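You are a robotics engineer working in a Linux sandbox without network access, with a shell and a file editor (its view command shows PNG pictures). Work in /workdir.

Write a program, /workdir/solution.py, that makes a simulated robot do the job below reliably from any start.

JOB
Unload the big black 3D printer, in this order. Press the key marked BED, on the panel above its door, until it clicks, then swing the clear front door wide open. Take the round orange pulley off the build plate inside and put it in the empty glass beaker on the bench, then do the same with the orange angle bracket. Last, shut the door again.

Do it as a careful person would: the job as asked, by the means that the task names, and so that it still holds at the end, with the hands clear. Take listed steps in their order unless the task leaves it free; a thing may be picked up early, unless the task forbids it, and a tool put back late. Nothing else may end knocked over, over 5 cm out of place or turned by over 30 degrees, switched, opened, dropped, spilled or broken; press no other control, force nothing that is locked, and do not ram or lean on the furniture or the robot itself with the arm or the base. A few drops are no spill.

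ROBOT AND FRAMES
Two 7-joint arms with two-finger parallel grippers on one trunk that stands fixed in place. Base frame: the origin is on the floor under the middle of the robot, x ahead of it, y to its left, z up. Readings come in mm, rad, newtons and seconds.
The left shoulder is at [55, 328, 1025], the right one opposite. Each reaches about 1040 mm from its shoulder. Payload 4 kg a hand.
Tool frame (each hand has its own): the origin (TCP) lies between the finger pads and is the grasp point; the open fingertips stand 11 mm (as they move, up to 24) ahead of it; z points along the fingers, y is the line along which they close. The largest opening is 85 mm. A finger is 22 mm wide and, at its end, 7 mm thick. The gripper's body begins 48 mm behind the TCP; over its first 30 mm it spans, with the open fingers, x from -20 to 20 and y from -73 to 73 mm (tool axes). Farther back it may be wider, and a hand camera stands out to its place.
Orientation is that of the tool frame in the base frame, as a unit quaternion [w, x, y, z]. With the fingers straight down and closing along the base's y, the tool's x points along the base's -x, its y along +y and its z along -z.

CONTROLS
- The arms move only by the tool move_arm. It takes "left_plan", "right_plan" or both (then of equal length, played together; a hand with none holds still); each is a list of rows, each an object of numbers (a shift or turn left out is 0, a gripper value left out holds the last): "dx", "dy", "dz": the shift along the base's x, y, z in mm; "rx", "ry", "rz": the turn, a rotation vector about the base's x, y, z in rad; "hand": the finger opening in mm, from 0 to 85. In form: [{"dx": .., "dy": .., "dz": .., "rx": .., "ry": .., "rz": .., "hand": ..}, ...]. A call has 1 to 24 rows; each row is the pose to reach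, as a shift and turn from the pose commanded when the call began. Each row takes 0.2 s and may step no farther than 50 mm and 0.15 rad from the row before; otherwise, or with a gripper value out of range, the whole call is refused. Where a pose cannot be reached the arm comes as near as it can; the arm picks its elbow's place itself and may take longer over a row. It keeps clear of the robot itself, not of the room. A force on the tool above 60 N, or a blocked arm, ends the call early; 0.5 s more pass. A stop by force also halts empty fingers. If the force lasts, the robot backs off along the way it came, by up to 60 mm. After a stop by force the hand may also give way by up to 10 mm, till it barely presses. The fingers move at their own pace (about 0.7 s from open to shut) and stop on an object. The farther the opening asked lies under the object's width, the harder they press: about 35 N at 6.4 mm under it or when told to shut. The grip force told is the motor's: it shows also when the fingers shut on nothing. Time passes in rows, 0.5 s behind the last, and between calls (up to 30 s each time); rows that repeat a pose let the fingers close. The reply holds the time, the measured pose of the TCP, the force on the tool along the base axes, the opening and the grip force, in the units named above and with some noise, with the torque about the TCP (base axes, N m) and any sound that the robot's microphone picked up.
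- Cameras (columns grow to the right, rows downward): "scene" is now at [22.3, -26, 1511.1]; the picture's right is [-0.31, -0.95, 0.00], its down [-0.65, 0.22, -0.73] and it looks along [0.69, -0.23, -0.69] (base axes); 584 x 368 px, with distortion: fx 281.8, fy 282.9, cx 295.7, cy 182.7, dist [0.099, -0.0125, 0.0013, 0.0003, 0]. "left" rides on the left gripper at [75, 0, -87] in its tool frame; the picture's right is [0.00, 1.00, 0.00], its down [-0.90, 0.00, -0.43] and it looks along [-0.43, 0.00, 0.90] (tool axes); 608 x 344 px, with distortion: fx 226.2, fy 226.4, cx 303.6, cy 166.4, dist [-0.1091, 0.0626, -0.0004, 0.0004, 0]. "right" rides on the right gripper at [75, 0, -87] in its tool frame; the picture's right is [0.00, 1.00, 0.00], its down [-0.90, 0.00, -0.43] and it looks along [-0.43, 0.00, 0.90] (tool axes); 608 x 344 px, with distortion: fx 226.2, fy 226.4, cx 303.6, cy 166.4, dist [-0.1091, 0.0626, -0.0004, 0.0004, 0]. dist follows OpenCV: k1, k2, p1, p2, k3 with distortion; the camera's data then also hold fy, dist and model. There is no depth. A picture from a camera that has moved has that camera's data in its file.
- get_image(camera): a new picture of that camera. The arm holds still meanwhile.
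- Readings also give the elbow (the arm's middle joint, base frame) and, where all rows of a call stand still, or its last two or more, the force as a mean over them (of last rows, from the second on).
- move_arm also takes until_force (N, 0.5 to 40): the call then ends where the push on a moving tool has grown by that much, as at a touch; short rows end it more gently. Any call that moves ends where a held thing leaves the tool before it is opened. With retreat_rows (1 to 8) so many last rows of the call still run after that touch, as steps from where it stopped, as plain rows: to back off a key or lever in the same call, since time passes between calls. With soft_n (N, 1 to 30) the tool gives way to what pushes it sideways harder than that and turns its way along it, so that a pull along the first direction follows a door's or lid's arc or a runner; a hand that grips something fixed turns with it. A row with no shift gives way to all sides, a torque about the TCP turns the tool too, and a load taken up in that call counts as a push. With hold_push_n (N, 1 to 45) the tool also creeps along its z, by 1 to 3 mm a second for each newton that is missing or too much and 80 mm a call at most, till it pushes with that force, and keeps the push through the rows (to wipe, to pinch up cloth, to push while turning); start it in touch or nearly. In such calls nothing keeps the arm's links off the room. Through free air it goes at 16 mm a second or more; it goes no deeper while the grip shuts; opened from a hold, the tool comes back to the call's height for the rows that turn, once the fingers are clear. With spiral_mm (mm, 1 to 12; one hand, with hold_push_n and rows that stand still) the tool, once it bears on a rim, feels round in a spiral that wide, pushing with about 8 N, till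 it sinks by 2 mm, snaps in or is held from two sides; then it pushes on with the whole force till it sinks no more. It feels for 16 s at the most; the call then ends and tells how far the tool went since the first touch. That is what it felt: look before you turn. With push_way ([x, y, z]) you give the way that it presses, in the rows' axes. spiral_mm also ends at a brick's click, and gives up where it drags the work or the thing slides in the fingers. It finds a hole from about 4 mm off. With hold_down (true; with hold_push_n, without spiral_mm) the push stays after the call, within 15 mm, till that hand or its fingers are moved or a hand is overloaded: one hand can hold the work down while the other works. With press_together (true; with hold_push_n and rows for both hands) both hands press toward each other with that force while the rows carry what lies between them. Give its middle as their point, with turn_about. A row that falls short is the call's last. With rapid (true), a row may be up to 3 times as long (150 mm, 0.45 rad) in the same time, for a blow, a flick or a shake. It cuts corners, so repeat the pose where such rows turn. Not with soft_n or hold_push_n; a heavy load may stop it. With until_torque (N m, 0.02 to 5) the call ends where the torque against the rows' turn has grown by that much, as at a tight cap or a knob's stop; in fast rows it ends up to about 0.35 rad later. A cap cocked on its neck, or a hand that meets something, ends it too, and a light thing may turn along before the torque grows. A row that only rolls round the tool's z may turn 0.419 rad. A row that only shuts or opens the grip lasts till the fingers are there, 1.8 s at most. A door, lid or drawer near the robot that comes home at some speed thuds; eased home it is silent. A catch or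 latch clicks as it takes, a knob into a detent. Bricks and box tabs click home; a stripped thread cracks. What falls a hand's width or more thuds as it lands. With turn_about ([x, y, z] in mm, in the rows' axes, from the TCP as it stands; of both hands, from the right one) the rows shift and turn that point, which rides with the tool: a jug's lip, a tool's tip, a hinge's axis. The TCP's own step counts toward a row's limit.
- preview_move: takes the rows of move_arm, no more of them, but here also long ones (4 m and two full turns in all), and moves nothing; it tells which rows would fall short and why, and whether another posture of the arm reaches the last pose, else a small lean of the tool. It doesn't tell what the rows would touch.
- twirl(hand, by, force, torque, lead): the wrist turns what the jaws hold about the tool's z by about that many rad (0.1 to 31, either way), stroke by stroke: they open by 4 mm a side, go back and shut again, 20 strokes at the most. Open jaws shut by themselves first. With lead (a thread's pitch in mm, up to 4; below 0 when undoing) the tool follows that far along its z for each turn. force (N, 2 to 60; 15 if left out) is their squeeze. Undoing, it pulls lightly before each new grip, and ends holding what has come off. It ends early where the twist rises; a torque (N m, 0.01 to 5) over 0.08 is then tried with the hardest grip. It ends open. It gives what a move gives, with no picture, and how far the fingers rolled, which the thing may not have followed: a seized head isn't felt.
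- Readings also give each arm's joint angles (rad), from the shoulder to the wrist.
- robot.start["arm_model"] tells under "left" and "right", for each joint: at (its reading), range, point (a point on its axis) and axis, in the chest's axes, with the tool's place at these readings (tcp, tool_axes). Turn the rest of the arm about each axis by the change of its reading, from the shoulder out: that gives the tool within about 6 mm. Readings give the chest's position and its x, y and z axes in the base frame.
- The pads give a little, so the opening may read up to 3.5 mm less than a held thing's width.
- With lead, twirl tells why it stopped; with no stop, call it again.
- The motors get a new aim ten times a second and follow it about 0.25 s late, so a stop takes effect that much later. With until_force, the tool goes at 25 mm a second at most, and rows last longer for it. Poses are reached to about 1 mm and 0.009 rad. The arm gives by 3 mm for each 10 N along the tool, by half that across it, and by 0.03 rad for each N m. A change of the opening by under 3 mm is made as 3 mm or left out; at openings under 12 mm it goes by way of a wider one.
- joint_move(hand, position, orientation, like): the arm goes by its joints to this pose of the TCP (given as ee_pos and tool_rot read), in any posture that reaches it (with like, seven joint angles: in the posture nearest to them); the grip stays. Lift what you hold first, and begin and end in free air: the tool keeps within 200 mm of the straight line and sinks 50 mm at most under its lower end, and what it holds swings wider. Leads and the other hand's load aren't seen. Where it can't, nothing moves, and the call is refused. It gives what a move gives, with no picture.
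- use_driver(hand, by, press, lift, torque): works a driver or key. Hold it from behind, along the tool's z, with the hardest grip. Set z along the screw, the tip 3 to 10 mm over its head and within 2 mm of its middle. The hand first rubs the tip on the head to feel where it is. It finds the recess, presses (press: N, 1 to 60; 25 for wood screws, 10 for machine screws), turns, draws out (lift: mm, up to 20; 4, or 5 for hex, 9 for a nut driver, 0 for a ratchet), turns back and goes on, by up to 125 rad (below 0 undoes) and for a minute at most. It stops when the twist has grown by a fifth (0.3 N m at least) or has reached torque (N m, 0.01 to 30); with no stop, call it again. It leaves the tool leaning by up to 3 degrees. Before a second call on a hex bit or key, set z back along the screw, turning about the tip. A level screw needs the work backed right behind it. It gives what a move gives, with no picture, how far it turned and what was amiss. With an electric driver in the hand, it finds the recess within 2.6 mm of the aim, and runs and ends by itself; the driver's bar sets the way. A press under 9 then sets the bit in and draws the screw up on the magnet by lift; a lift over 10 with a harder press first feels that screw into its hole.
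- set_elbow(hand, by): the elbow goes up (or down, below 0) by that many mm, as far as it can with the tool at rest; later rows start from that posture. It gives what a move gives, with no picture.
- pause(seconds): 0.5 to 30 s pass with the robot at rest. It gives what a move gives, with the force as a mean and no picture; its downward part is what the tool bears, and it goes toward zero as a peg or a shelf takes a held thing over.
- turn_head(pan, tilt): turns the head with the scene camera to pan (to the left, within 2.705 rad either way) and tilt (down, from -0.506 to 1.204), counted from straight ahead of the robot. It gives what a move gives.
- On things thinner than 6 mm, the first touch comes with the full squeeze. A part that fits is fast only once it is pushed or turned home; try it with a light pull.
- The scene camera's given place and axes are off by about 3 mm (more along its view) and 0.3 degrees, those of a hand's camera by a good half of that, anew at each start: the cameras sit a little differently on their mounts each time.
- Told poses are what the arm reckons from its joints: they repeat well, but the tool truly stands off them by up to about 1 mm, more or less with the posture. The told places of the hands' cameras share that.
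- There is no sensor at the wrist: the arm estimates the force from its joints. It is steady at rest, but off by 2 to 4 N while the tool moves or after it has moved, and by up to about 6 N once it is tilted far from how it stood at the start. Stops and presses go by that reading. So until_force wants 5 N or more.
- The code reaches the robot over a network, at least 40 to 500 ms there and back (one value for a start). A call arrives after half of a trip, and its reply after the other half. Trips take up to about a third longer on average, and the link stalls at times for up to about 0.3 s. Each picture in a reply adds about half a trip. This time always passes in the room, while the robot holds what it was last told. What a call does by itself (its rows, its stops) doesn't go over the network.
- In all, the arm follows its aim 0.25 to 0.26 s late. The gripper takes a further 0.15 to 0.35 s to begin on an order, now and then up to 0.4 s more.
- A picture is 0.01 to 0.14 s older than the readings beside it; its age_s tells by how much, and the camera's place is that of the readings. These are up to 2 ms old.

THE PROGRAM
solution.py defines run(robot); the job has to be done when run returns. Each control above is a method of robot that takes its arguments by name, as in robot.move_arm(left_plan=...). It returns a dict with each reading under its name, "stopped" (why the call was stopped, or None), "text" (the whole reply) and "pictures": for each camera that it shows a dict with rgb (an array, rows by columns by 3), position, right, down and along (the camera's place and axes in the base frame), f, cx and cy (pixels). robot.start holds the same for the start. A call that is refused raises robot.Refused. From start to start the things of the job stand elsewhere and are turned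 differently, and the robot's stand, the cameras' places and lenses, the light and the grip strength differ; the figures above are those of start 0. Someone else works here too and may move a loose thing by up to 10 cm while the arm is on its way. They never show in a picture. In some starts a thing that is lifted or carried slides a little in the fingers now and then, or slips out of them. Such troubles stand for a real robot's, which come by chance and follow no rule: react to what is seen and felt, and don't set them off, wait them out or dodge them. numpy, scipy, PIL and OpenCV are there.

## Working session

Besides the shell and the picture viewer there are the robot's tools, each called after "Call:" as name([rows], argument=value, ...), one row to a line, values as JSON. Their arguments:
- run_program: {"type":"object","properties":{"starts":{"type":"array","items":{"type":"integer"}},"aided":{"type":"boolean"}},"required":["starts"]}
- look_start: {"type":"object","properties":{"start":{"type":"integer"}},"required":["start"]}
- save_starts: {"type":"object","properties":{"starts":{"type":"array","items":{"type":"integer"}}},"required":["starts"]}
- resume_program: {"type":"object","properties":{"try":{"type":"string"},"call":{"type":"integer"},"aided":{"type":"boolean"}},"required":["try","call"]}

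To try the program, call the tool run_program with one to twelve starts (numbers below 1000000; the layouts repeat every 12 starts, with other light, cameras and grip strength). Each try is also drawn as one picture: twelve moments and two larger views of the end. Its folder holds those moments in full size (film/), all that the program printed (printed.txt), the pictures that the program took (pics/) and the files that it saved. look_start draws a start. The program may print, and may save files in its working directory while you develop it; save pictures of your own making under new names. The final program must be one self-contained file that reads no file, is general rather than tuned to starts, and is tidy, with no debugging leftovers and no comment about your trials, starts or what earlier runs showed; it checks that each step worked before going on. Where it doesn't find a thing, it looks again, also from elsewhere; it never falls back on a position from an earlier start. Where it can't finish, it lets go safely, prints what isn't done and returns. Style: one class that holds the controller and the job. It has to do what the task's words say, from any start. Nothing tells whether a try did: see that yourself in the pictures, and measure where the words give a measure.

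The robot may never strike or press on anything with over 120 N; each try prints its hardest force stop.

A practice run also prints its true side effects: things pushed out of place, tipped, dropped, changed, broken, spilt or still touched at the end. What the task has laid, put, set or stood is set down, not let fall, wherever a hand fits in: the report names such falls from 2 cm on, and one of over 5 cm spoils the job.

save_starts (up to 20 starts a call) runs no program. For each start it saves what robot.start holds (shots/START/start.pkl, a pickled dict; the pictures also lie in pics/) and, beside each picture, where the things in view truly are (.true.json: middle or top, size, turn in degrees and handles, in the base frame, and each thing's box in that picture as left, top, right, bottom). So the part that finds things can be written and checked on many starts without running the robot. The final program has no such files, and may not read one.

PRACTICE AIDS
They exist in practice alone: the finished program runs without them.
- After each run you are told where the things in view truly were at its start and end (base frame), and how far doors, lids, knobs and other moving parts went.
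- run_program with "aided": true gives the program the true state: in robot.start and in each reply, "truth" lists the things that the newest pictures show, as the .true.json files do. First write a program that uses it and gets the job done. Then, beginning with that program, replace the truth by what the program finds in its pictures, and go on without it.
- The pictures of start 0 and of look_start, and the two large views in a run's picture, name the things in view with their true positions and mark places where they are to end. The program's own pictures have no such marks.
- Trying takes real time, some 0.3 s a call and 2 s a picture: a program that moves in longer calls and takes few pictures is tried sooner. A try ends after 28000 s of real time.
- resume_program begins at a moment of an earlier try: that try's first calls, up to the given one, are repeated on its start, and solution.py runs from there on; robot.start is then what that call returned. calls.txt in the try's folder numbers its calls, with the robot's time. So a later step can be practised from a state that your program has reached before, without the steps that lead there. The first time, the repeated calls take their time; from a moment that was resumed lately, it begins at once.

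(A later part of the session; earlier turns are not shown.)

```bash
cd /workdir/dev && cat b_parts.py
```

```text
def box_corners(xs, ys, zs):
    return np.array(list(itertools.product(xs, ys, zs)), float)


# The parts as convex pieces, with the origin in the middle of the face they were printed on.
CIRCLE = np.array([(np.cos(a), np.sin(a), 0) for a in np.linspace(0, 2 * np.pi, 24, endpoint=False)])
SHAPES = {
    "pulley": [np.vstack([r * CIRCLE + (0, 0, low), r * CIRCLE + (0, 0, high)])
               for r, low, high in ((22, 0, 4), (17, 4, 16), (22, 16, 20))],
    "bracket": [box_corners((-15, 15), (20, 25), (0, 35)), box_corners((-15, 15), (-25, 25), (0, 4)),
                np.array([(x, y, z) for x in (-2, 2) for y, z in ((20, 4), (20, 28), (-15, 4))], float)],
}
# The ways in which each part can lie, as the direction that then points down.
RESTS = {"pulley": [(0, 0, -1), (1, 0, 0)], "bracket": [(0, 0, -1), (0, 1, 0), (1, 0, 0), (-1, 0, 0), (0, -31, 45)]}
# What a part can lie on: x range, y range and height of the build plate, the printer's floor and the bench.
SUPPORTS = [((70, 318), (-308, -68), PLATE_Z), ((0, 110), (-376, 0), FLOOR_Z), ((12, 400), (42, 400), BENCH_Z)]
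BEAKER_INNER, BEAKER_OUTER, BEAKER_RIM_Z = 33.0, 36.0, BENCH_Z + 95
RIM_RADIUS = (BEAKER_INNER + BEAKER_OUTER) / 2
# How far a part may shift and turn from a guess: on a level support, and between the fingers (tool axes).
ON_SUPPORT, SLIDING, IN_FINGERS = (30, 30, 0, 0, 0, 40), (30, 30, 0, 0, 0, 0), (5, 1, 5, 2, 8, 2)
SIDE_STIFFNESS = 6.7
DOOR_OPEN, GREATEST_DEPTH = 110.0, 46.0
LAST=[] #DBG

# Attitudes of the tool (yaw, pitch, roll) from which a hand's camera looks at things.
PANEL_SIGHTS = list(itertools.product((-25, 0, 25), (10, 25, 40), (0, 180)))
PLATE_SIGHTS = list(itertools.product((-25, 0, 25), (15, 25, 35), (0,)))
SIGHTS_FROM_ABOVE = list(itertools.product(range(-180, 180, 30), (50, 65, 80), (0,)))
# Pitch and roll of the tool with which a part may be lowered into the beaker.
LEANS = list(itertools.product(range(20, 91, 10), range(-180, 180, 15)))

# The panel's looks: y range, z range and colour of its frame, band, key plate, display, lettering and logo.
PANEL_PAINT = [
    ((-418, 42), (1163, 1310), (0.20, 0.20, 0.20)), ((-372, -1), (1163, 1263), (0.24, 0.34, 0.36)),
    ((-242, -11.7), (1178, 1246), (0.55, 0.55, 0.53)), ((-92.7, -16.7), (1195.2, 1233.2), (0.15, 0.15, 0.15)),
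    ((-90.2, -19.2), (1197.7, 1230.7), (0.57, 0.62, 0.53)), ((-335, -266), (1211, 1220), (0.46, 0.5, 0.5)),
    ((-323, -266), (1195, 1202), (0.48, 0.52, 0.52)),
] + [((-362.3 + 2 * k, -341.3 - 2 * k), (1206.3 + 5.8 * k, 1210.3 + 5.8 * k), (0.65, 0.65, 0.65)) for k in range(4)]
PANEL_MIDDLE = np.array([0.0, -188.0, 1213.0])
# Patches of the panel that serve as landmarks: middle, half width, half height.
LANDMARKS = [((-2, -20, 1213), 22, 25), ((-2, -85, 1213), 16, 25), ((-2, -137, 1213), 36, 15),
             ((-2.5, -210, 1213), 26, 15), ((1, -352, 1216), 15, 15)]


def panel_pattern(points, blur):
    """What the panel shows on a grid of its points; blur is in steps of that grid."""
    y, z = points[..., 1], points[..., 2]
    pattern = np.zeros(points.shape, np.float32)
    for (y0, y1), (z0, z1), colour in PANEL_PAINT:
        pattern[(y0 < y) & (y < y1) & (z0 < z) & (z < z1)] = colour
    for key_y in KEY_Y:
        pattern[np.hypot(y - key_y, z - KEY_Z) < KEY_RADIUS] = 0.25
    return cv2.GaussianBlur(pattern, (0, 0), blur)


def upright_grid(middle, half_y, half_z, step):
    """Points of an upright plane in rows and columns, as seen from the front."""
    y, z = np.meshgrid(np.arange(-half_y, half_y + 0.01, step), np.arange(-half_z, half_z + 0.01, step))
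    return middle - np.stack([0 * y, y, z], -1)


# A view is a picture with "pose", the camera's frame (x right, y down, z along), and its lens.

def project(view, points):
    """The pixels at which a view shows these points; far outside for those that it can't show."""
    local = (np.asarray(points, float) - view["pose"][:3, 3]) @ view["pose"][:3, :3]
    x, y = (local[..., k] / np.maximum(local[..., 2], 1) for k in (0, 1))
    k1, k2, p1, p2, k3 = view["dist"]
    r2 = x * x + y * y
    radial = 1 + r2 * (k1 + r2 * (k2 + r2 * k3))
    bent = np.stack([x * radial + 2 * p1 * x * y + p2 * (r2 + 2 * x * x),
                     y * radial + 2 * p2 * x * y + p1 * (r2 + 2 * y * y)], -1)
    pixels = bent * view["lens"].diagonal()[:2] + view["lens"][:2, 2]
    return np.where(((r2 < 3.5) & (local[..., 2] > 1))[..., None], pixels, -1e3)


def sight_lines(view, pixels):
    flat = cv2.undistortPoints(np.asarray(pixels, float).reshape(-1, 1, 2), view["lens"], view["dist"])[:, 0]
    return unit(np.c_[flat, np.ones(len(flat))] @ view["pose"][:3, :3].T)


def sample(view, image, points, outside=0.0):
    """An image of a view, read at a grid of points."""
    pixels = project(view, points).astype(np.float32)
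    return cv2.remap(image.astype(np.float32, copy=False), pixels, None, cv2.INTER_LINEAR, borderValue=(outside,) * 3)


def hidden_by(view, balls):
    """Mask of the pixels that these balls cover."""
    height, width = view["rgb"].shape[:2]
    pixels = np.stack(np.meshgrid(np.arange(1.5, width, 4), np.arange(1.5, height, 4)), -1)
    centres = balls[:, :3] - view["pose"][:3, 3]
    along = sight_lines(view, pixels) @ centres.T
    covered = ((along > 0) & ((centres ** 2).sum(1) - along ** 2 < balls[:, 3] ** 2)).any(1)
    return cv2.resize(covered.reshape(pixels.shape[:2]).astype(np.float32), (width, height)) > 0.5


def search_panel(view):
    """Where the printer stands in the view's frame: its frame there and how well its panel matches."""
    height = np.array([0, 0, 1232])
    pattern = panel_pattern(upright_grid(PANEL_MIDDLE * (1, 1, 0) + height, 208, 64, 1), 4)
    image = np.minimum(view["rgb"], 0.8)
    image[view["hidden"]] = 0.3
    image = cv2.GaussianBlur(image, (0, 0), 1)
    eye = view["pose"][:3, 3] * (1, 1, 0)
    heading = np.degrees(np.arctan2(view["pose"][1, 2], view["pose"][0, 2]))
    strip, coarse, found = upright_grid(height, 904, 64, 8), pattern[::8, ::8].copy(), []
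    for yaw, distance in itertools.product(heading + np.arange(-70, 71, 7), np.arange(150, 1100, 12)):
        plane = shift(*eye) @ turn("z", yaw) @ shift(x=distance)
        match = cv2.matchTemplate(sample(view, image, apply(plane, strip), 0.3), coarse, cv2.TM_CCOEFF_NORMED)[0]
        found.append((match.max(), plane @ shift(y=696 - 8 * match.argmax())))
    points, fine = upright_grid(height, 208, 64, 4), pattern[::4, ::4]

    def moved(frame, change):
        return frame @ shift(*change[:2]) @ turn("z", change[2] / 3)

    def mismatch(change, frame):
        placed = apply(moved(frame, change), points)
        seen = sample(view, view["hidden"], placed, 1) < 0.1
        if seen.mean() < 0.35:
            return 1.0
        a, b = sample(view, image, placed)[seen], fine[seen]
        a, b = a - a.mean(0), b - b.mean(0)
        return -(a * b).sum() / np.sqrt((a * a).sum() * (b * b).sum() + 1e-9) * seen.mean() ** 0.1

    fits = [(optimize.minimize(mismatch, np.zeros(3), (frame,), "Nelder-Mead",
                               options={"initial_simplex": 6 * np.eye(4, 3), "xatol": 0.2, "fatol": 1e-3}), frame)
            for _, frame in sorted(found, key=lambda item: -item[0])[:12]]
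    fit, frame = min(fits, key=lambda item: item[0].fun)
    return moved(frame, fit.x) @ shift(y=-PANEL_MIDDLE[1]), -fit.fun


def find_landmarks(view, reach):
    """The panel's landmarks within this reach of where they are expected: their points and pixels."""
    def peak(a, b, c):
        return (a - c) / (2 * (a - 2 * b + c) - 1e-9)

    grey, found = view["rgb"].mean(2), []
    for middle, half_y, half_z in LANDMARKS:
        pattern = panel_pattern(upright_grid(middle, half_y, half_z, 0.5), 2).mean(2)
        around = sample(view, grey, upright_grid(middle, half_y + reach, half_z + reach, 0.5))
        match = cv2.matchTemplate(around, pattern, cv2.TM_CCOEFF_NORMED)
        i, j = np.add(np.unravel_index(match[1:-1, 1:-1].argmax(), np.subtract(match.shape, 2)), 1)
        seen = np.add(middle, (0, reach - (j + peak(*match[i, j - 1:j + 2])) / 2,
                               reach - (i + peak(*match[i - 1:i + 2, j])) / 2))
        if match[i, j] > 0.62 and sample(view, np.ones_like(grey), upright_grid(seen, half_y, half_z, 2)).min() > 0.99:
            found.append((*middle, *project(view, seen)))
    return np.reshape(found, (-1, 5))


def orange_mask(view):
    """The pixels that have the parts' colour, also where a lamp's glare pales it."""
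    rgb = cv2.GaussianBlur(view["rgb"] ** 2, (0, 0), 0.6)
    greys = rgb[(rgb.min(2) > 0.65 * rgb.max(2)) & (rgb.max(2) > 0.08) & (rgb.max(2) < 0.9)]
    cast = np.median(np.vstack([greys / greys[:, :1], np.ones(3)]), 0)
    red, green, blue = np.moveaxis(rgb / cast, 2, 0)
    excess = red - green
    redness = excess / (red + 0.03)
    strong = redness[(redness > 0.35) & (excess > 0.06)]
    least = max(0.26, 0.6 * np.percentile(strong, 75)) if strong.size else 1
    glaring = (red > 0.75) & (excess > 0.13) & (excess > 0.3 * (red - blue + 0.08))
    blur, glow = (share * cv2.dilate(excess, np.ones((size, size))) for share, size in ((0.5, 3), (0.17, 41)))
    return ((redness > least) | glaring) & (excess > np.maximum(0.03, np.maximum(blur, glow)))


def outlines(view):
    """The outlines of a view's orange patches as pixels, without those at the picture's edge or at the robot."""
    unsure = ndimage.binary_dilation(view["hidden"], iterations=2, border_value=1)
    contours, _ = cv2.findContours(view["orange"].astype(np.uint8), cv2.RETR_EXTERNAL, cv2.CHAIN_APPROX_NONE)
    kept = [c[~unsure[c[:, 0, 1], c[:, 0, 0]], 0].astype(float) for c in contours if cv2.contourArea(c) > 25]
    return [pixels for pixels in kept if len(pixels) > 15]


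def outside_part(view, name, pose, pixels):
    """How far each pixel lies outside the silhouette of a part in this pose, below 0 inside."""
    distances = []
    for piece in SHAPES[name]:
        corners = project(view, apply(pose, piece))
        hull = corners[cv2.convexHull(corners.astype(np.float32), returnPoints=False)[:, 0]]
        edges = np.roll(hull, -1, 0) - hull
        normals = edges[:, ::-1] * (1, -1) / (np.linalg.norm(edges, axis=1, keepdims=True) + 1e-9)
        distances.append((pixels @ normals.T - (hull * normals).sum(1)).max(1))
    return np.min(distances, 0)


def part_match(view, name, pose):
    """From 0 to 1: how well the orange pixels agree with a part in this pose. None if it is hardly in sight."""
    corners = project(view, apply(pose, np.vstack(SHAPES[name])))
    low = np.maximum(corners.min(0) - 6, 0).astype(int)
    high = np.minimum(corners.max(0) + 7, view["rgb"].shape[1::-1]).astype(int)
    u, v = (a.ravel() for a in np.meshgrid(np.arange(low[0], high[0]), np.arange(low[1], high[1])))
    distance = outside_part(view, name, pose, np.c_[u, v])
    inside, around = distance < -0.5, (distance > 1) & (distance < 6)
    orange, shown = view["orange"][v, u], ~view["hidden"][v, u]
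    if corners.min() < -200 or (inside & shown).sum() < max(40, 0.15 * inside.sum()):
        return None
    return (inside & shown & orange).sum() / ((inside & shown).sum() + (around & shown & orange).sum())


def fit_part(views, name, pose, frame, spreads):
    """Fits a part's pose to the views' outlines. It may shift (mm) and turn (degrees) along the axes of
    the frame by about the spreads. Gives the pose and how well it matches."""
    spreads, middle = np.array(spreads, float), apply(pose, np.vstack(SHAPES[name])).mean(0)
    free = np.flatnonzero(spreads)

    def moved(x):
        change = np.zeros(6)
        change[free] = x * spreads[free]
        T = shift(*(middle + frame[:3, :3] @ change[:3]))
        T[:3, :3] = Rotation.from_rotvec(frame[:3, :3] @ np.radians(change[3:])).as_matrix()
        return T @ shift(*-middle) @ pose

    def misfits(x, near, scale):
        off = np.concatenate([outside_part(view, name, moved(x), pixels) + 0.5 for view, pixels in zip(views, near)])
        return np.r_[off / np.sqrt(1 + (off / scale) ** 2) * np.sqrt(40 / len(off)), x]

    x = np.zeros(len(free))
    for scale in (5, 1.5):
        near = [pixels[np.abs(outside_part(view, name, moved(x), pixels)) < 3 * scale]
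                for view in views for pixels in [np.vstack([np.empty((0, 2))] + view["outlines"])]]
        if sum(map(len, near)) < 15:
            return pose, 0.0
        x = optimize.least_squares(misfits, x, args=(near, scale), method="lm", ftol=1e-3, max_nfev=120).x
    matches = [m for m in (part_match(view, name, moved(x)) for view in views) if m is not None]
    return moved(x), np.mean(matches) if matches else 0.0


def lying(name, down, yaw):
    """A part's pose when it lies with this direction down, turned by yaw, with its middle over the origin."""
    T = np.eye(4)
    T[:3, :3] = Rotation.align_vectors([(0, 0, -1)], [unit(down)])[0].as_matrix()
    points = apply(T, np.vstack(SHAPES[name]))
    return turn("z", yaw) @ shift(*-points.mean(0)[:2], -points[:, 2].min()) @ T


def search_part(views, name):
    """The pose in which the views show a part lying, or None. In doubt, it lies as it was printed."""
    best = (0.8, None)
    for down in RESTS[name]:
        guesses, doubt = [], 0.08 * (down != RESTS[name][0])
        for view, (xs, ys, z) in itertools.product(views, SUPPORTS):
            for pixels in view["outlines"]:
                eye, ray = view["pose"][:3, 3], sight_lines(view, pixels.mean(0))[0]
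                x, y, _ = eye + ray * (z + 12 - eye[2]) / min(ray[2], -0.01)
                if xs[0] < x < xs[1] and ys[0] < y < ys[1]:
                    poses = [shift(x, y, z) @ lying(name, down, yaw) for yaw in range(0, 360, 20)]
                    misfit = [np.abs(outside_part(view, name, pose, pixels)).mean() for pose in poses]
                    guesses += [(misfit[k], poses[k]) for k in np.argsort(misfit)[:3]]
        for _, guess in sorted(guesses, key=lambda item: item[0])[:12]:
            pose, match = fit_part(views, name, guess, np.eye(4), ON_SUPPORT)
            best = max(best, (match - doubt, pose), key=lambda item: item[0])
        if best[0] > 0.93:
            break
    LAST.append(best[0]) #DBG
    return best[1]


def in_free_sight(view, points):
    """Which points of a grid are in the picture and hidden neither by the robot nor by a part."""
    return sample(view, view["hidden"] | view["orange"], points, 1) < 0.01


def search_rim(views, around, reach):
    """Looks for the beaker's rim, a thin dark ring, within this reach of a point. Gives what fit_rim gives."""
    side = np.arange(-reach - 45, reach + 46.0)
    grid = np.stack(np.meshgrid(around[0] + side, around[1] + side, [BEAKER_RIM_Z], indexing="ij"), -1)[:, :, 0]
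    radius = np.hypot(*np.meshgrid(*[np.arange(-45, 46.0)] * 2))
    ring, flanks = (np.exp(-0.5 * (np.abs(radius - RIM_RADIUS) - off) ** 2).astype(np.float32) for off in (0, 4.5))
    total = 0
    for view in views:
        grey = cv2.GaussianBlur(sample(view, view["rgb"].mean(2), grid), (0, 0), 0.7)
        closed = cv2.morphologyEx(grey, cv2.MORPH_CLOSE, cv2.getStructuringElement(cv2.MORPH_ELLIPSE, (7, 7)))
        lines = np.minimum((closed - grey) / (closed + 0.2), 0.1) * in_free_sight(view, grid)
        total = total + cv2.matchTemplate(lines, ring / ring.sum() - flanks / flanks.sum(), cv2.TM_CCORR)
    i, j = np.unravel_index(total.argmax(), total.shape)
    return fit_rim(views, grid[i + 45, j + 45, :2])


def fit_rim(views, middle):
    """Refines the rim's middle. Gives it, the share of the rim in sight, and the share of that which is found."""
    angles, offsets = np.linspace(0, 2 * np.pi, 72, endpoint=False), np.arange(-8, 8.1, 0.25)
    outward = np.c_[np.cos(angles), np.sin(angles)]
    for _ in range(2):
        flat = middle + outward[:, None] * (RIM_RADIUS + offsets)[:, None]
        points = np.dstack([flat, np.full(flat.shape[:2], BEAKER_RIM_Z)])
        grey = np.vstack([sample(view, cv2.GaussianBlur(view["rgb"].mean(2), (0, 0), 0.6), points) for view in views])
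        shown = np.vstack([in_free_sight(view, points[:, 16:-16]) for view in views]).all(1)
        grey = ndimage.uniform_filter1d(grey, 7)
        flank = np.minimum(grey[:, :-28], grey[:, 28:])
        dip = (flank - grey[:, 14:-14]) / (flank + 0.2)
        off, ways = offsets[14:-14][dip.argmax(1)], np.tile(outward, (len(views), 1))
        dark = shown & (dip.max(1) > 0.02)
        step = optimize.least_squares(lambda x: np.r_[ways[dark] @ x - off[dark], 0.2 * x], np.zeros(2),
                                      loss="cauchy", f_scale=0.7).x
        middle = middle + step
    found = dark & (np.abs(ways @ step - off) < 1.5)
    LAST.append(np.median(off[found]) if found.any() else 0) #DBG
    return middle, shown.mean(), found.sum() / max(shown.sum(), 1)


def orange_in_beaker(view, beaker):
    """Mask of the orange pixels that lie within the beaker's silhouette."""
    ends = np.vstack([BEAKER_OUTER * CIRCLE + (*beaker, z) for z in (BENCH_Z, BEAKER_RIM_Z)])
    inside = np.zeros(view["orange"].shape, np.uint8)
    cv2.fillConvexPoly(inside, cv2.convexHull(project(view, ends).astype(np.int32)), 1)
    return view["orange"] & (inside > 0)


def pinches(name, part):
    """Where the fingers can close across a lying part: a point, the line of closing (part's frame), the width."""
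    if name == "pulley":
        flat = abs(part[2, 2]) > 0.9
        return [((0, 0, 10), CIRCLE[:12], 44) if flat else ((0, 0, 10), [(0, 0, 1)], 20)]
    if abs(part[2, 0]) > 0.9:
        return [((0, 0, 2), [(0, 1, 0)], 50), ((0, 22.5, 17.5), [(0, 0, 1)], 35)]
    return [((0, 20, 4), [(1, 0, 0)], 30)]


def grasps(name, part, pitch):
    """Ways to take a lying part with the fingers so pitched: the width, and tool poses that hold it alike,
    each with a cost. Fingers that come askew turn the part as they close; the first pose is a straight one."""
    sin, cos = np.sin(np.radians(pitch)), np.cos(np.radians(pitch))
    support, ways = apply(part, np.vstack(SHAPES[name]))[:, 2].min(), []
    if name == "bracket" and part[2, 2] > 0.9:
        by_wall = aim((5.5 - 11 * sin, 0, 31 - 11 * cos), 0, pitch)
        ways += [(5, [(part @ shift(-9 * way, 22.5) @ turn("z", 90 - 90 * way + askew) @ by_wall, abs(askew) / 20)
                      for askew in (0, -10, 10, -20, 20)]) for way in (1, -1)]
    for point, lines, width in pinches(name, part):
        x, y, z = apply(part, point)
        across = np.array(lines) @ part[:3, :3].T
        sides = [[shift(x, y, max(z - 8, support + 4)) @ turn("z", yaw + side) @ aim((11 * sin, 0, 11 * cos), 0, pitch)
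                  for yaw in np.degrees(np.arctan2(across[:, 1], across[:, 0]))] for side in (-90, 90)]
        alike = [sides[0] + sides[1]] if name == "pulley" else sides
        ways += [(width, [(tip, 0) for tip in tips]) for tips in alike]
    return [(width, [(tip @ shift(z=-tip_reach(width)), cost) for tip, cost in tips]) for width, tips in ways]


def release_pose(points, gap, pitch, roll):
    """The tool pose, from the middle of the beaker's rim, that has the held points as deep in it as the hand
    allows. With it that depth and the part's play to the glass."""
    pads = [(x, s * (gap / 2 + 3.7), tip_reach(gap) - back, 4)
            for s in (-1, 1) for x in (-8, 0, 8) for back in range(3, 40, 7)]
    balls, T = np.array(HAND_BALLS + finger_balls(gap)[0] + pads, float), aim((0, 0, 0), 0, pitch, roll)
    held, centres = apply(T, points), apply(T, balls[:, :3])
    middle, radius = cv2.minEnclosingCircle(held[:, :2].astype(np.float32))
    off_wall, reach = np.abs(np.linalg.norm(centres[:, :2] - middle, axis=1) - RIM_RADIUS), balls[:, 3] + 6
    over_rim = np.sqrt(np.maximum(reach ** 2 - off_wall ** 2, 0)) - centres[:, 2]
    height = over_rim[off_wall < reach].max(initial=-held[:, 2].min() - GREATEST_DEPTH)
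    return shift(-middle[0], -middle[1], height) @ T, -height - held[:, 2].min(), BEAKER_INNER - radius
```

```bash
cd /workdir/dev && cat g_job.py
```

```text
    # ---------------------------------------------------------------- the key

    def press_key(self):
        def path(pitch, roll):
            sin, cos = np.sin(np.radians(pitch)), np.cos(np.radians(pitch))
            lead, rise = tip_reach(0) * cos + 11 * sin, (tip_reach(0) * sin - 11 * cos) * (pitch > 0)
            touch = aim((KEY_X - lead, KEY_Y[2] - 1, KEY_Z + rise), 0, pitch, roll)
            return [shift(x=-d) @ touch for d in (100, 50, 10, -3)]

        attitudes = list(itertools.product((0, 12, 24), (0, 180)))
        paths, costs = [path(*attitude) for attitude in attitudes], [roll / 600 for _, roll in attitudes]
        for hand in self.hands_for(paths, costs, gap=0, touching=True):
            self.calibrate(hand)
            self.take_turn(hand)
            self.grip(hand, 0)
            index = self.begin(hand, paths, costs, touching=True)
            if index is None:
                continue
            far, _, near, pressed = paths[index]
            for push in (10, 16, 22):
                self.survey([self.snap(hand)])
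                self.log('  key survey',self.mounts[hand],self.fitq); self.perr() #DBG
                self.move(hand, [near], speed=20)
                self.move(hand, [shift(x=1 + push / 2) @ pressed], speed=2, until_force=push)
                clicked = "click" in self.heard
                self.show(hand,'key %s %s'%(attitudes[index],self.heard)) #DBG
                self.move(hand, [far], speed=20)
                if clicked or "click" in self.heard:
                    return
            raise RuntimeError("the BED key does not click")
        raise RuntimeError("no arm reaches the BED key")

    # ---------------------------------------------------------------- the door

    @staticmethod
    def door_holds(by_edge):
        """Ways to hold the door, as (kind, tool pose on the shut door)."""
        holds = []
        for pitch, roll in list(itertools.product((0, 15, 30, 40), (0, 180))) + [(50, 180), (60, 180)]:
            lead = tip_reach(8) * np.cos(np.radians(pitch)) + 11 * np.sin(np.radians(pitch))
            holds.append(("handle", aim((-1 - lead, HANDLE[1], HANDLE[2] + pitch / 3), 0, pitch, roll)))
        if by_edge:
            places = [(360, 35), (360, 55)] + list(itertools.product((345, 290, 230), (55, 72, 90, 110)))
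            holds += [("edge", aim((DOOR_MID_X, -radius, DOOR_TOP - 2), 90, pitch, roll))
                      for (radius, pitch), roll in itertools.product(places, (0, 180))]
        return holds

    def door_strokes(self, begin, end):
        """Holds, their tool paths (come, swing, leave) and the situation along these."""
        holds = self.door_holds(min(begin, end) > 20)
        swing = np.linspace(begin, end, int(abs(end - begin) / 6) + 2).tolist()
        angles, backs = [begin] * 2 + swing + [end] * 2, [55, 28] + [0] * len(swing) + [28, 55]
        paths = [[door_frame(angle) @ hold @ shift(z=-back) for angle, back in zip(angles, backs)] for _, hold in holds]
        return holds, paths, {"doors": angles, "gap": 36, "touching": True}

    def plan_swing(self, goal, failed):
        """The cheapest series of (hand, angle) that brings the door to this angle, or None."""
        stops = [angle for angle in (25, 40, 55, 70) if (angle - self.door) * (goal - angle) > 0]
        best = {self.door: (0.0, [])}
        for end in sorted(stops, key=lambda angle: abs(angle - self.door)) + [goal]:
            for begin in [angle for angle in best if abs(end - angle) >= 20 or end == goal]:
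                _, paths, situation = self.door_strokes(begin, end)
                for hand in HANDS:
                    ranked = self.rank_strokes(hand, paths, seeds=1200, partner_parked=True, **situation)
                    if len(ranked) > 2 and (hand, begin, end) not in failed:
                        cost = best[begin][0] + 0.3 + ranked[2][0] ** 2
                        if end not in best or cost < best[end][0]:
                            best[end] = (cost, best[begin][1] + [(hand, end)])
        return best[goal][1] if goal in best else None

    def move_door(self, goal):
        failed = []
        for _ in range(8):
            swings = self.plan_swing(goal, failed)
            self.log(swings) #DBG
            for hand, end in swings or []:
                stroke = (hand, self.door, end)
                if not self.swing_door(hand, end):
                    failed.append(stroke)
                    break
            if swings is None:
                failed = []
            elif self.door == goal:
                return
        raise RuntimeError("no arm can swing the door on")

    def pinch_door(self, hand, hold):
        """Closes the fingers on the door, going deeper if they miss it. Gives the hold that took, or None."""
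        at = door_frame(self.door)
        self.move(hand, [at @ hold @ shift(z=-8)], speed=15)
        for deeper in (0, 8, 16):
            tried = hold @ shift(z=deeper)
            if self.move(hand, [at @ tried], speed=3, until_force=7):
                tried = np.linalg.inv(at) @ self.tool(hand) @ shift(z=-3)
                self.show(hand,'  TOUCHED DOOR') #DBG
                self.move(hand, [at @ tried], speed=3)
            unloaded = self.force(hand)
            if 2 < self.grip(hand, 0) < 13:
                self.show(hand,'pinched') #DBG
                return tried, unloaded
            self.show(hand,'  MISSED DOOR') #DBG
            self.grip(hand, 36)
        return None, None

    def swing_door(self, hand, end):
        """Swings the door to this angle with one hold and lets go of it. Tells whether it got there."""
        self.take_turn(hand)
        self.grip(hand, 36)
        holds, paths, situation = self.door_strokes(self.door, end)
        index = self.begin(hand, paths, seeds=4000, **situation)
        if index is None:
            return False
        kind = holds[index][0]
        self.log('  door',hand,kind,index,self.door,end) #DBG
        hold, unloaded = self.pinch_door(hand, holds[index][1])
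        if hold is None:
            raise RuntimeError("the fingers miss the door")
        if kind == "edge":
            self.grip(hand, 14)
        stopped = None
        for stop in np.linspace(self.door, end, int(abs(end - self.door) / 20) + 2)[1:]:
            aside = (self.force(hand) - unloaded) @ door_frame(self.door)[:3, 1]
            if kind == "handle" and abs(aside) > 6:
                self.log('   ease',self.door,aside) #DBG
                hold = shift(y=np.clip(aside / SIDE_STIFFNESS, -3, 3)) @ hold
            angles = np.linspace(self.door, stop, int(abs(stop - self.door) / 2.5) + 2)[1:]
            stopped = self.move(hand, [door_frame(angle) @ hold for angle in angles])
            if self.heard or np.linalg.norm(self.force(hand))>10: self.show(hand,'%.0f %s'%(stop,self.heard)) #DBG
            if stopped:
                swung = self.tool(hand) @ np.linalg.inv(hold)
                self.door = float(np.degrees(np.arctan2(swung[0, 1], swung[0, 0])))
                break
            self.door = float(stop)
        held = 2 < self.grip(hand, 0) < 13
        home = self.door != 0 or self.move(hand, [shift(x=10) @ hold], speed=2, until_force=8)
        if self.door==0: self.show(hand,'home '+self.heard) #DBG
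        self.move(hand, [door_frame(self.door) @ hold], gap=36, rest=3)
        self.move(hand, [door_frame(self.door) @ hold @ shift(z=-55)], speed=15)
        if not held or not home:
            raise RuntimeError("the door has left the fingers" if not held else "the door does not meet its frame")
        return not stopped

    # ---------------------------------------------------------------- the parts

    def pick_paths(self, poses, width, near):
        """For these grasps, the tool paths (come, take, leave) and their costs; none that meets a near point."""
        paths, costs = [], []
        for grasp, cost in poses:
            ahead, sunk = unit(grasp[:3, 2] * (1, 1, 0)), max(PLATE_Z + 15 - grasp[2, 3], 0)
            away = grasp[:3, 2] / min(grasp[2, 2], -0.7)
            path = [shift(*(-back * ahead + (0, 0, up) + back / 70 * sunk * away)) @ grasp
                    for back, up in ((70, 24), (35, 18), (0, 0), (0, 5 if sunk else 16), (35, 20), (70, 22))]
            balls = np.array(HAND_BALLS + sum(finger_balls(width + 24), []), float)
            room = min(ball_distance(apply(np.linalg.inv(T), near), balls).min() for T in path + line(*path[1:3], 3))
            if room > -4:
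                paths.append(path)
                costs.append(cost + max(14 - room, 0) / 8)
        return paths, costs

    def place_paths(self, name, in_hand, width, leans=LEANS, yaws=range(-180, 180, 10)):
        """Ways to bring the held part over the beaker and lower it: attitudes, tool paths and costs."""
        points = apply(in_hand, np.vstack(SHAPES[name]))
        attitudes, paths, costs = [], [], []
        for lean in leans:
            T, depth, play = release_pose(points, width + 8, *lean)
            level = abs((T @ in_hand)[2, 2]) if name == "pulley" else 0
            for yaw in yaws if play > 2.5 and depth > -3 else ():
                rim = shift(*self.beaker, BEAKER_RIM_Z) @ turn("z", yaw)
                attitudes.append(([lean], [yaw]))
                paths.append([rim @ shift(-back, 0, up) @ T for back, up in ((50, depth + 24), (0, depth + 22), (0, 0))])
                costs.append(-depth / 50 - min(play, 8) / 4 - 2 * level)
                self.info=(lean,yaw,round(depth),round(play,1)) #DBG
        return attitudes, paths, costs

    def choose_grasp(self, name, part, near):
        """What serves best both to take the part and to put it in the beaker: the hand, the width
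        gripped, the part's pose in the tool's frame, the tool paths and their costs."""
        options, on_plate = [], part[2, 3] > PLATE_Z - 5
        for pitch in (25, 29, 34, 40) if on_plate else (20, 35, 50, 65, 80):
            for (width, poses), hand in itertools.product(grasps(name, part, pitch), HANDS):
                situation = {"touching": True, "partner_parked": True}
                paths, costs = self.pick_paths(poses, width, near)
                picks = self.rank_strokes(hand, paths, costs, 800, gap=width + 24, **situation)
                if picks:
                    in_hand = np.linalg.inv(poses[0][0]) @ part
                    _, ways, way_costs = self.place_paths(name, in_hand, width)
                    places = self.rank_strokes(hand, ways, way_costs, gap=width + 8, **situation)
                    if places:
                        options.append((picks[0][0] + places[0][0], hand, width, in_hand, paths, costs))
                        self.log('  carrier',name,hand,pitch,width,round(picks[0][0],2),round(places[0][0],2),len(places)) #DBG
        if not options:
            raise RuntimeError(f"no arm reaches both the {name} and the beaker")
        return min(options, key=lambda option: option[0])[1:]

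    def pick(self, name):
        """Takes a part and lifts it out. Gives the hand, the width gripped and the part's pose in the tool's
        frame, or None if the part has moved away or is not held."""
        part, near = self.find_part(name)
        hand, width, in_hand, paths, costs = self.choose_grasp(name, part, near)
        self.calibrate(hand)
        self.take_turn(hand)
        self.grip(hand, width + 24)
        index = self.begin(hand, paths, costs, touching=True)
        if index is None:
            return None
        path = np.array(paths[index])
        round_from_above = name == "pulley" and abs(part[2, 2]) > 0.9
        for k in range(3):
            stopped = self.move(hand, [path[k]], speed=10, until_force=12)
            seen, match = fit_part([self.look(hand)], name, part, np.eye(4), SLIDING if round_from_above else ON_SUPPORT)
            self.log('  approach',k,round(match,2),(seen-part)[:2,3],np.degrees(rotation_between(part,seen)[2]).round(1),stopped,self.terr(name,seen)) #DBG
            if stopped or match < 0.6 or np.linalg.norm((seen - part)[:3, 3]) > (18, 10, 6)[k]:
                self.move(hand, path[k::-1], speed=10)
                return None
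            path, part = seen @ np.linalg.inv(part) @ path, seen
        self.move(hand, [path[2]], speed=10)
        if abs(self.grip(hand, 0) - width) < min(5, width / 2):
            self.show(hand,'gripped') #DBG
            self.carry(name, hand, in_hand)
            self.way_back = path[:3]
            self.move(hand, path[3:], speed=10)
            if not self.lost_load(hand):
                return hand, width, self.held_pose(name, hand, self.look(hand), in_hand)
        self.show(hand,'  NOT HELD') #DBG
        self.grip(hand, width + 24)
        self.move(hand, path[:1], speed=10)
        return None

    def carry(self, name, hand, in_hand):
        points = apply(in_hand, np.vstack(SHAPES[name]))
        middle = (points.min(0) + points.max(0)) / 2
        self.load[hand] = (*middle, np.linalg.norm(points - middle, axis=1).max())

    def held_pose(self, name, hand, view, in_hand):
        """The held part's pose in the tool's frame as this view shows it, starting from the last one known."""
        tool, best = self.tool(hand), (0.75, in_hand)
        for swing in (0, -20, 20, -45, 45):
            pads = shift(z=10)
            guess = tool @ pads @ turn("y", swing) @ np.linalg.inv(pads) @ in_hand
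            pose, match = fit_part([view], name, guess, tool, IN_FINGERS)
            best = max(best, (match - abs(swing) / 1000, np.linalg.inv(tool) @ pose), key=lambda item: item[0])
            if best[0] > 0.9:
                break
        self.log('  in hand',round(best[0],2),(best[1]-in_hand)[:3,3],np.degrees(rotation_between(in_hand,best[1])).round(1),self.gap(hand),self.terr(name,tool@best[1])) #DBG
        self.carry(name, hand, best[1])
        return best[1]

    def follow_beaker(self, view):
        """Checks in a view that the beaker is still there and refines its place. False if it is gone."""
        middle, shown, found = fit_rim([view], self.beaker)
        self.log('  rim',middle-self.beaker,round(shown,2),round(found,2),self.berr(middle)) #DBG
        if shown > 0.3 and found > 0.5:
            self.beaker = middle
        return shown < 0.15 or found > 0.4

    def place(self, name, hand, width, in_hand):
        """Lowers the held part into the beaker and lets it go. Tells whether it is seen in there afterwards."""
        for _ in range(5):
            attitudes, paths, costs = self.place_paths(name, in_hand, width)
            index = self.begin(hand, paths, costs, gap=width + 8, touching=True)
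            if self.load[hand] is None or self.lost_load(hand):
                return False
            if index is None:
                continue
            path, views, there = paths[index], [], True
            for k in range(3):
                stopped = self.move(hand, [path[k]], speed=4 if k == 2 else 10, until_force=7)
                if self.lost_load(hand):
                    break
                views.append(self.look(hand))
                there = self.follow_beaker(views[k])
                if k == 2 or not there:
                    break
                in_hand = self.held_pose(name, hand, views[k], in_hand)
                fresh = self.place_paths(name, in_hand, width, *attitudes[index])[1]
                self.log('  place',k,self.info,len(fresh)) #DBG
                if stopped or not fresh or not self.works(hand, fresh[0][k + 1:], gap=width + 8, touching=True):
                    break
                path = fresh[0]
            if k == 2 and there and self.load[hand] is not None:
                self.show(hand,'lowered') #DBG
                if not stopped or self.tool(hand)[2, 3] < path[1][2, 3] - 27:
                    self.grip(hand, width + 8)
                    self.load[hand] = None
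            if self.load[hand] is None:
                return self.landed(hand, path[:k], views)
            self.move(hand, path[k::-1], speed=10)
            if not there:
                self.log('  BEAKER GONE') #DBG
                self.find_beaker(hand)
        raise RuntimeError(f"the {name} can't be lowered into the beaker")

    def landed(self, hand, poses, earlier_views):
        """Draws back through these poses, and tells whether the beaker then shows more orange than it did."""
        gained = 0
        for pose, earlier in list(zip(poses, earlier_views))[::-1]:
            self.move(hand, [pose], speed=10)
            view = self.look(hand)
            gained = max(gained, (orange_in_beaker(view, self.beaker) & ~earlier["orange"]).sum())
            self.log('  gained',(orange_in_beaker(view, self.beaker) & ~earlier["orange"]).sum(),self.heard) #DBG
        self.tell(hand) #DBG
        return gained > 60

    def unload(self, name):
        if self.beaker is None:
            self.find_beaker()
        for _ in range(7):
            held = self.pick(name)
            if held and self.place(name, *held):
                return
        raise RuntimeError(f"the {name} keeps getting away")

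    # ---------------------------------------------------------------- the job

    def let_go(self):
        """Sets a held part back where it was taken, opens the fingers and draws the hands clear."""
        for hand in HANDS:
            if self.load[hand] is not None:
                if self.begin(hand, [self.way_back], touching=True) is None:
                    print(f"The {hand} hand keeps its part, as it can't set it down.")
                    continue
                self.move(hand, self.way_back, speed=5, until_force=6)
                self.load[hand] = None
            if self.parked[hand] or not self.sightings:
                continue
            self.grip(hand, min(max(self.gap(hand) + 20, 36), 85))
            self.move(hand, [self.tool(hand) @ shift(z=-50)], until_force=10)

    def work(self):
        steps = [("find the printer", self.find_printer),
                 ("press the BED key", self.press_key),
                 ("open the door", lambda: self.move_door(DOOR_OPEN)),
                 ("put the pulley in the beaker", lambda: self.unload("pulley")),
                 ("put the bracket in the beaker", lambda: self.unload("bracket")),
                 ("shut the door", lambda: self.move_door(0.0)),
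                 ("draw the arms back", lambda: [self.park(hand) for hand in HANDS])]
        for k, (_, step) in enumerate(steps):
            try:
                step()
            except (RuntimeError, self.robot.Refused) as trouble:
                print(f"Stopped, since {trouble}. Not done: {', '.join(what for what, _ in steps[k:])}.")
                self.let_go()
                return
```

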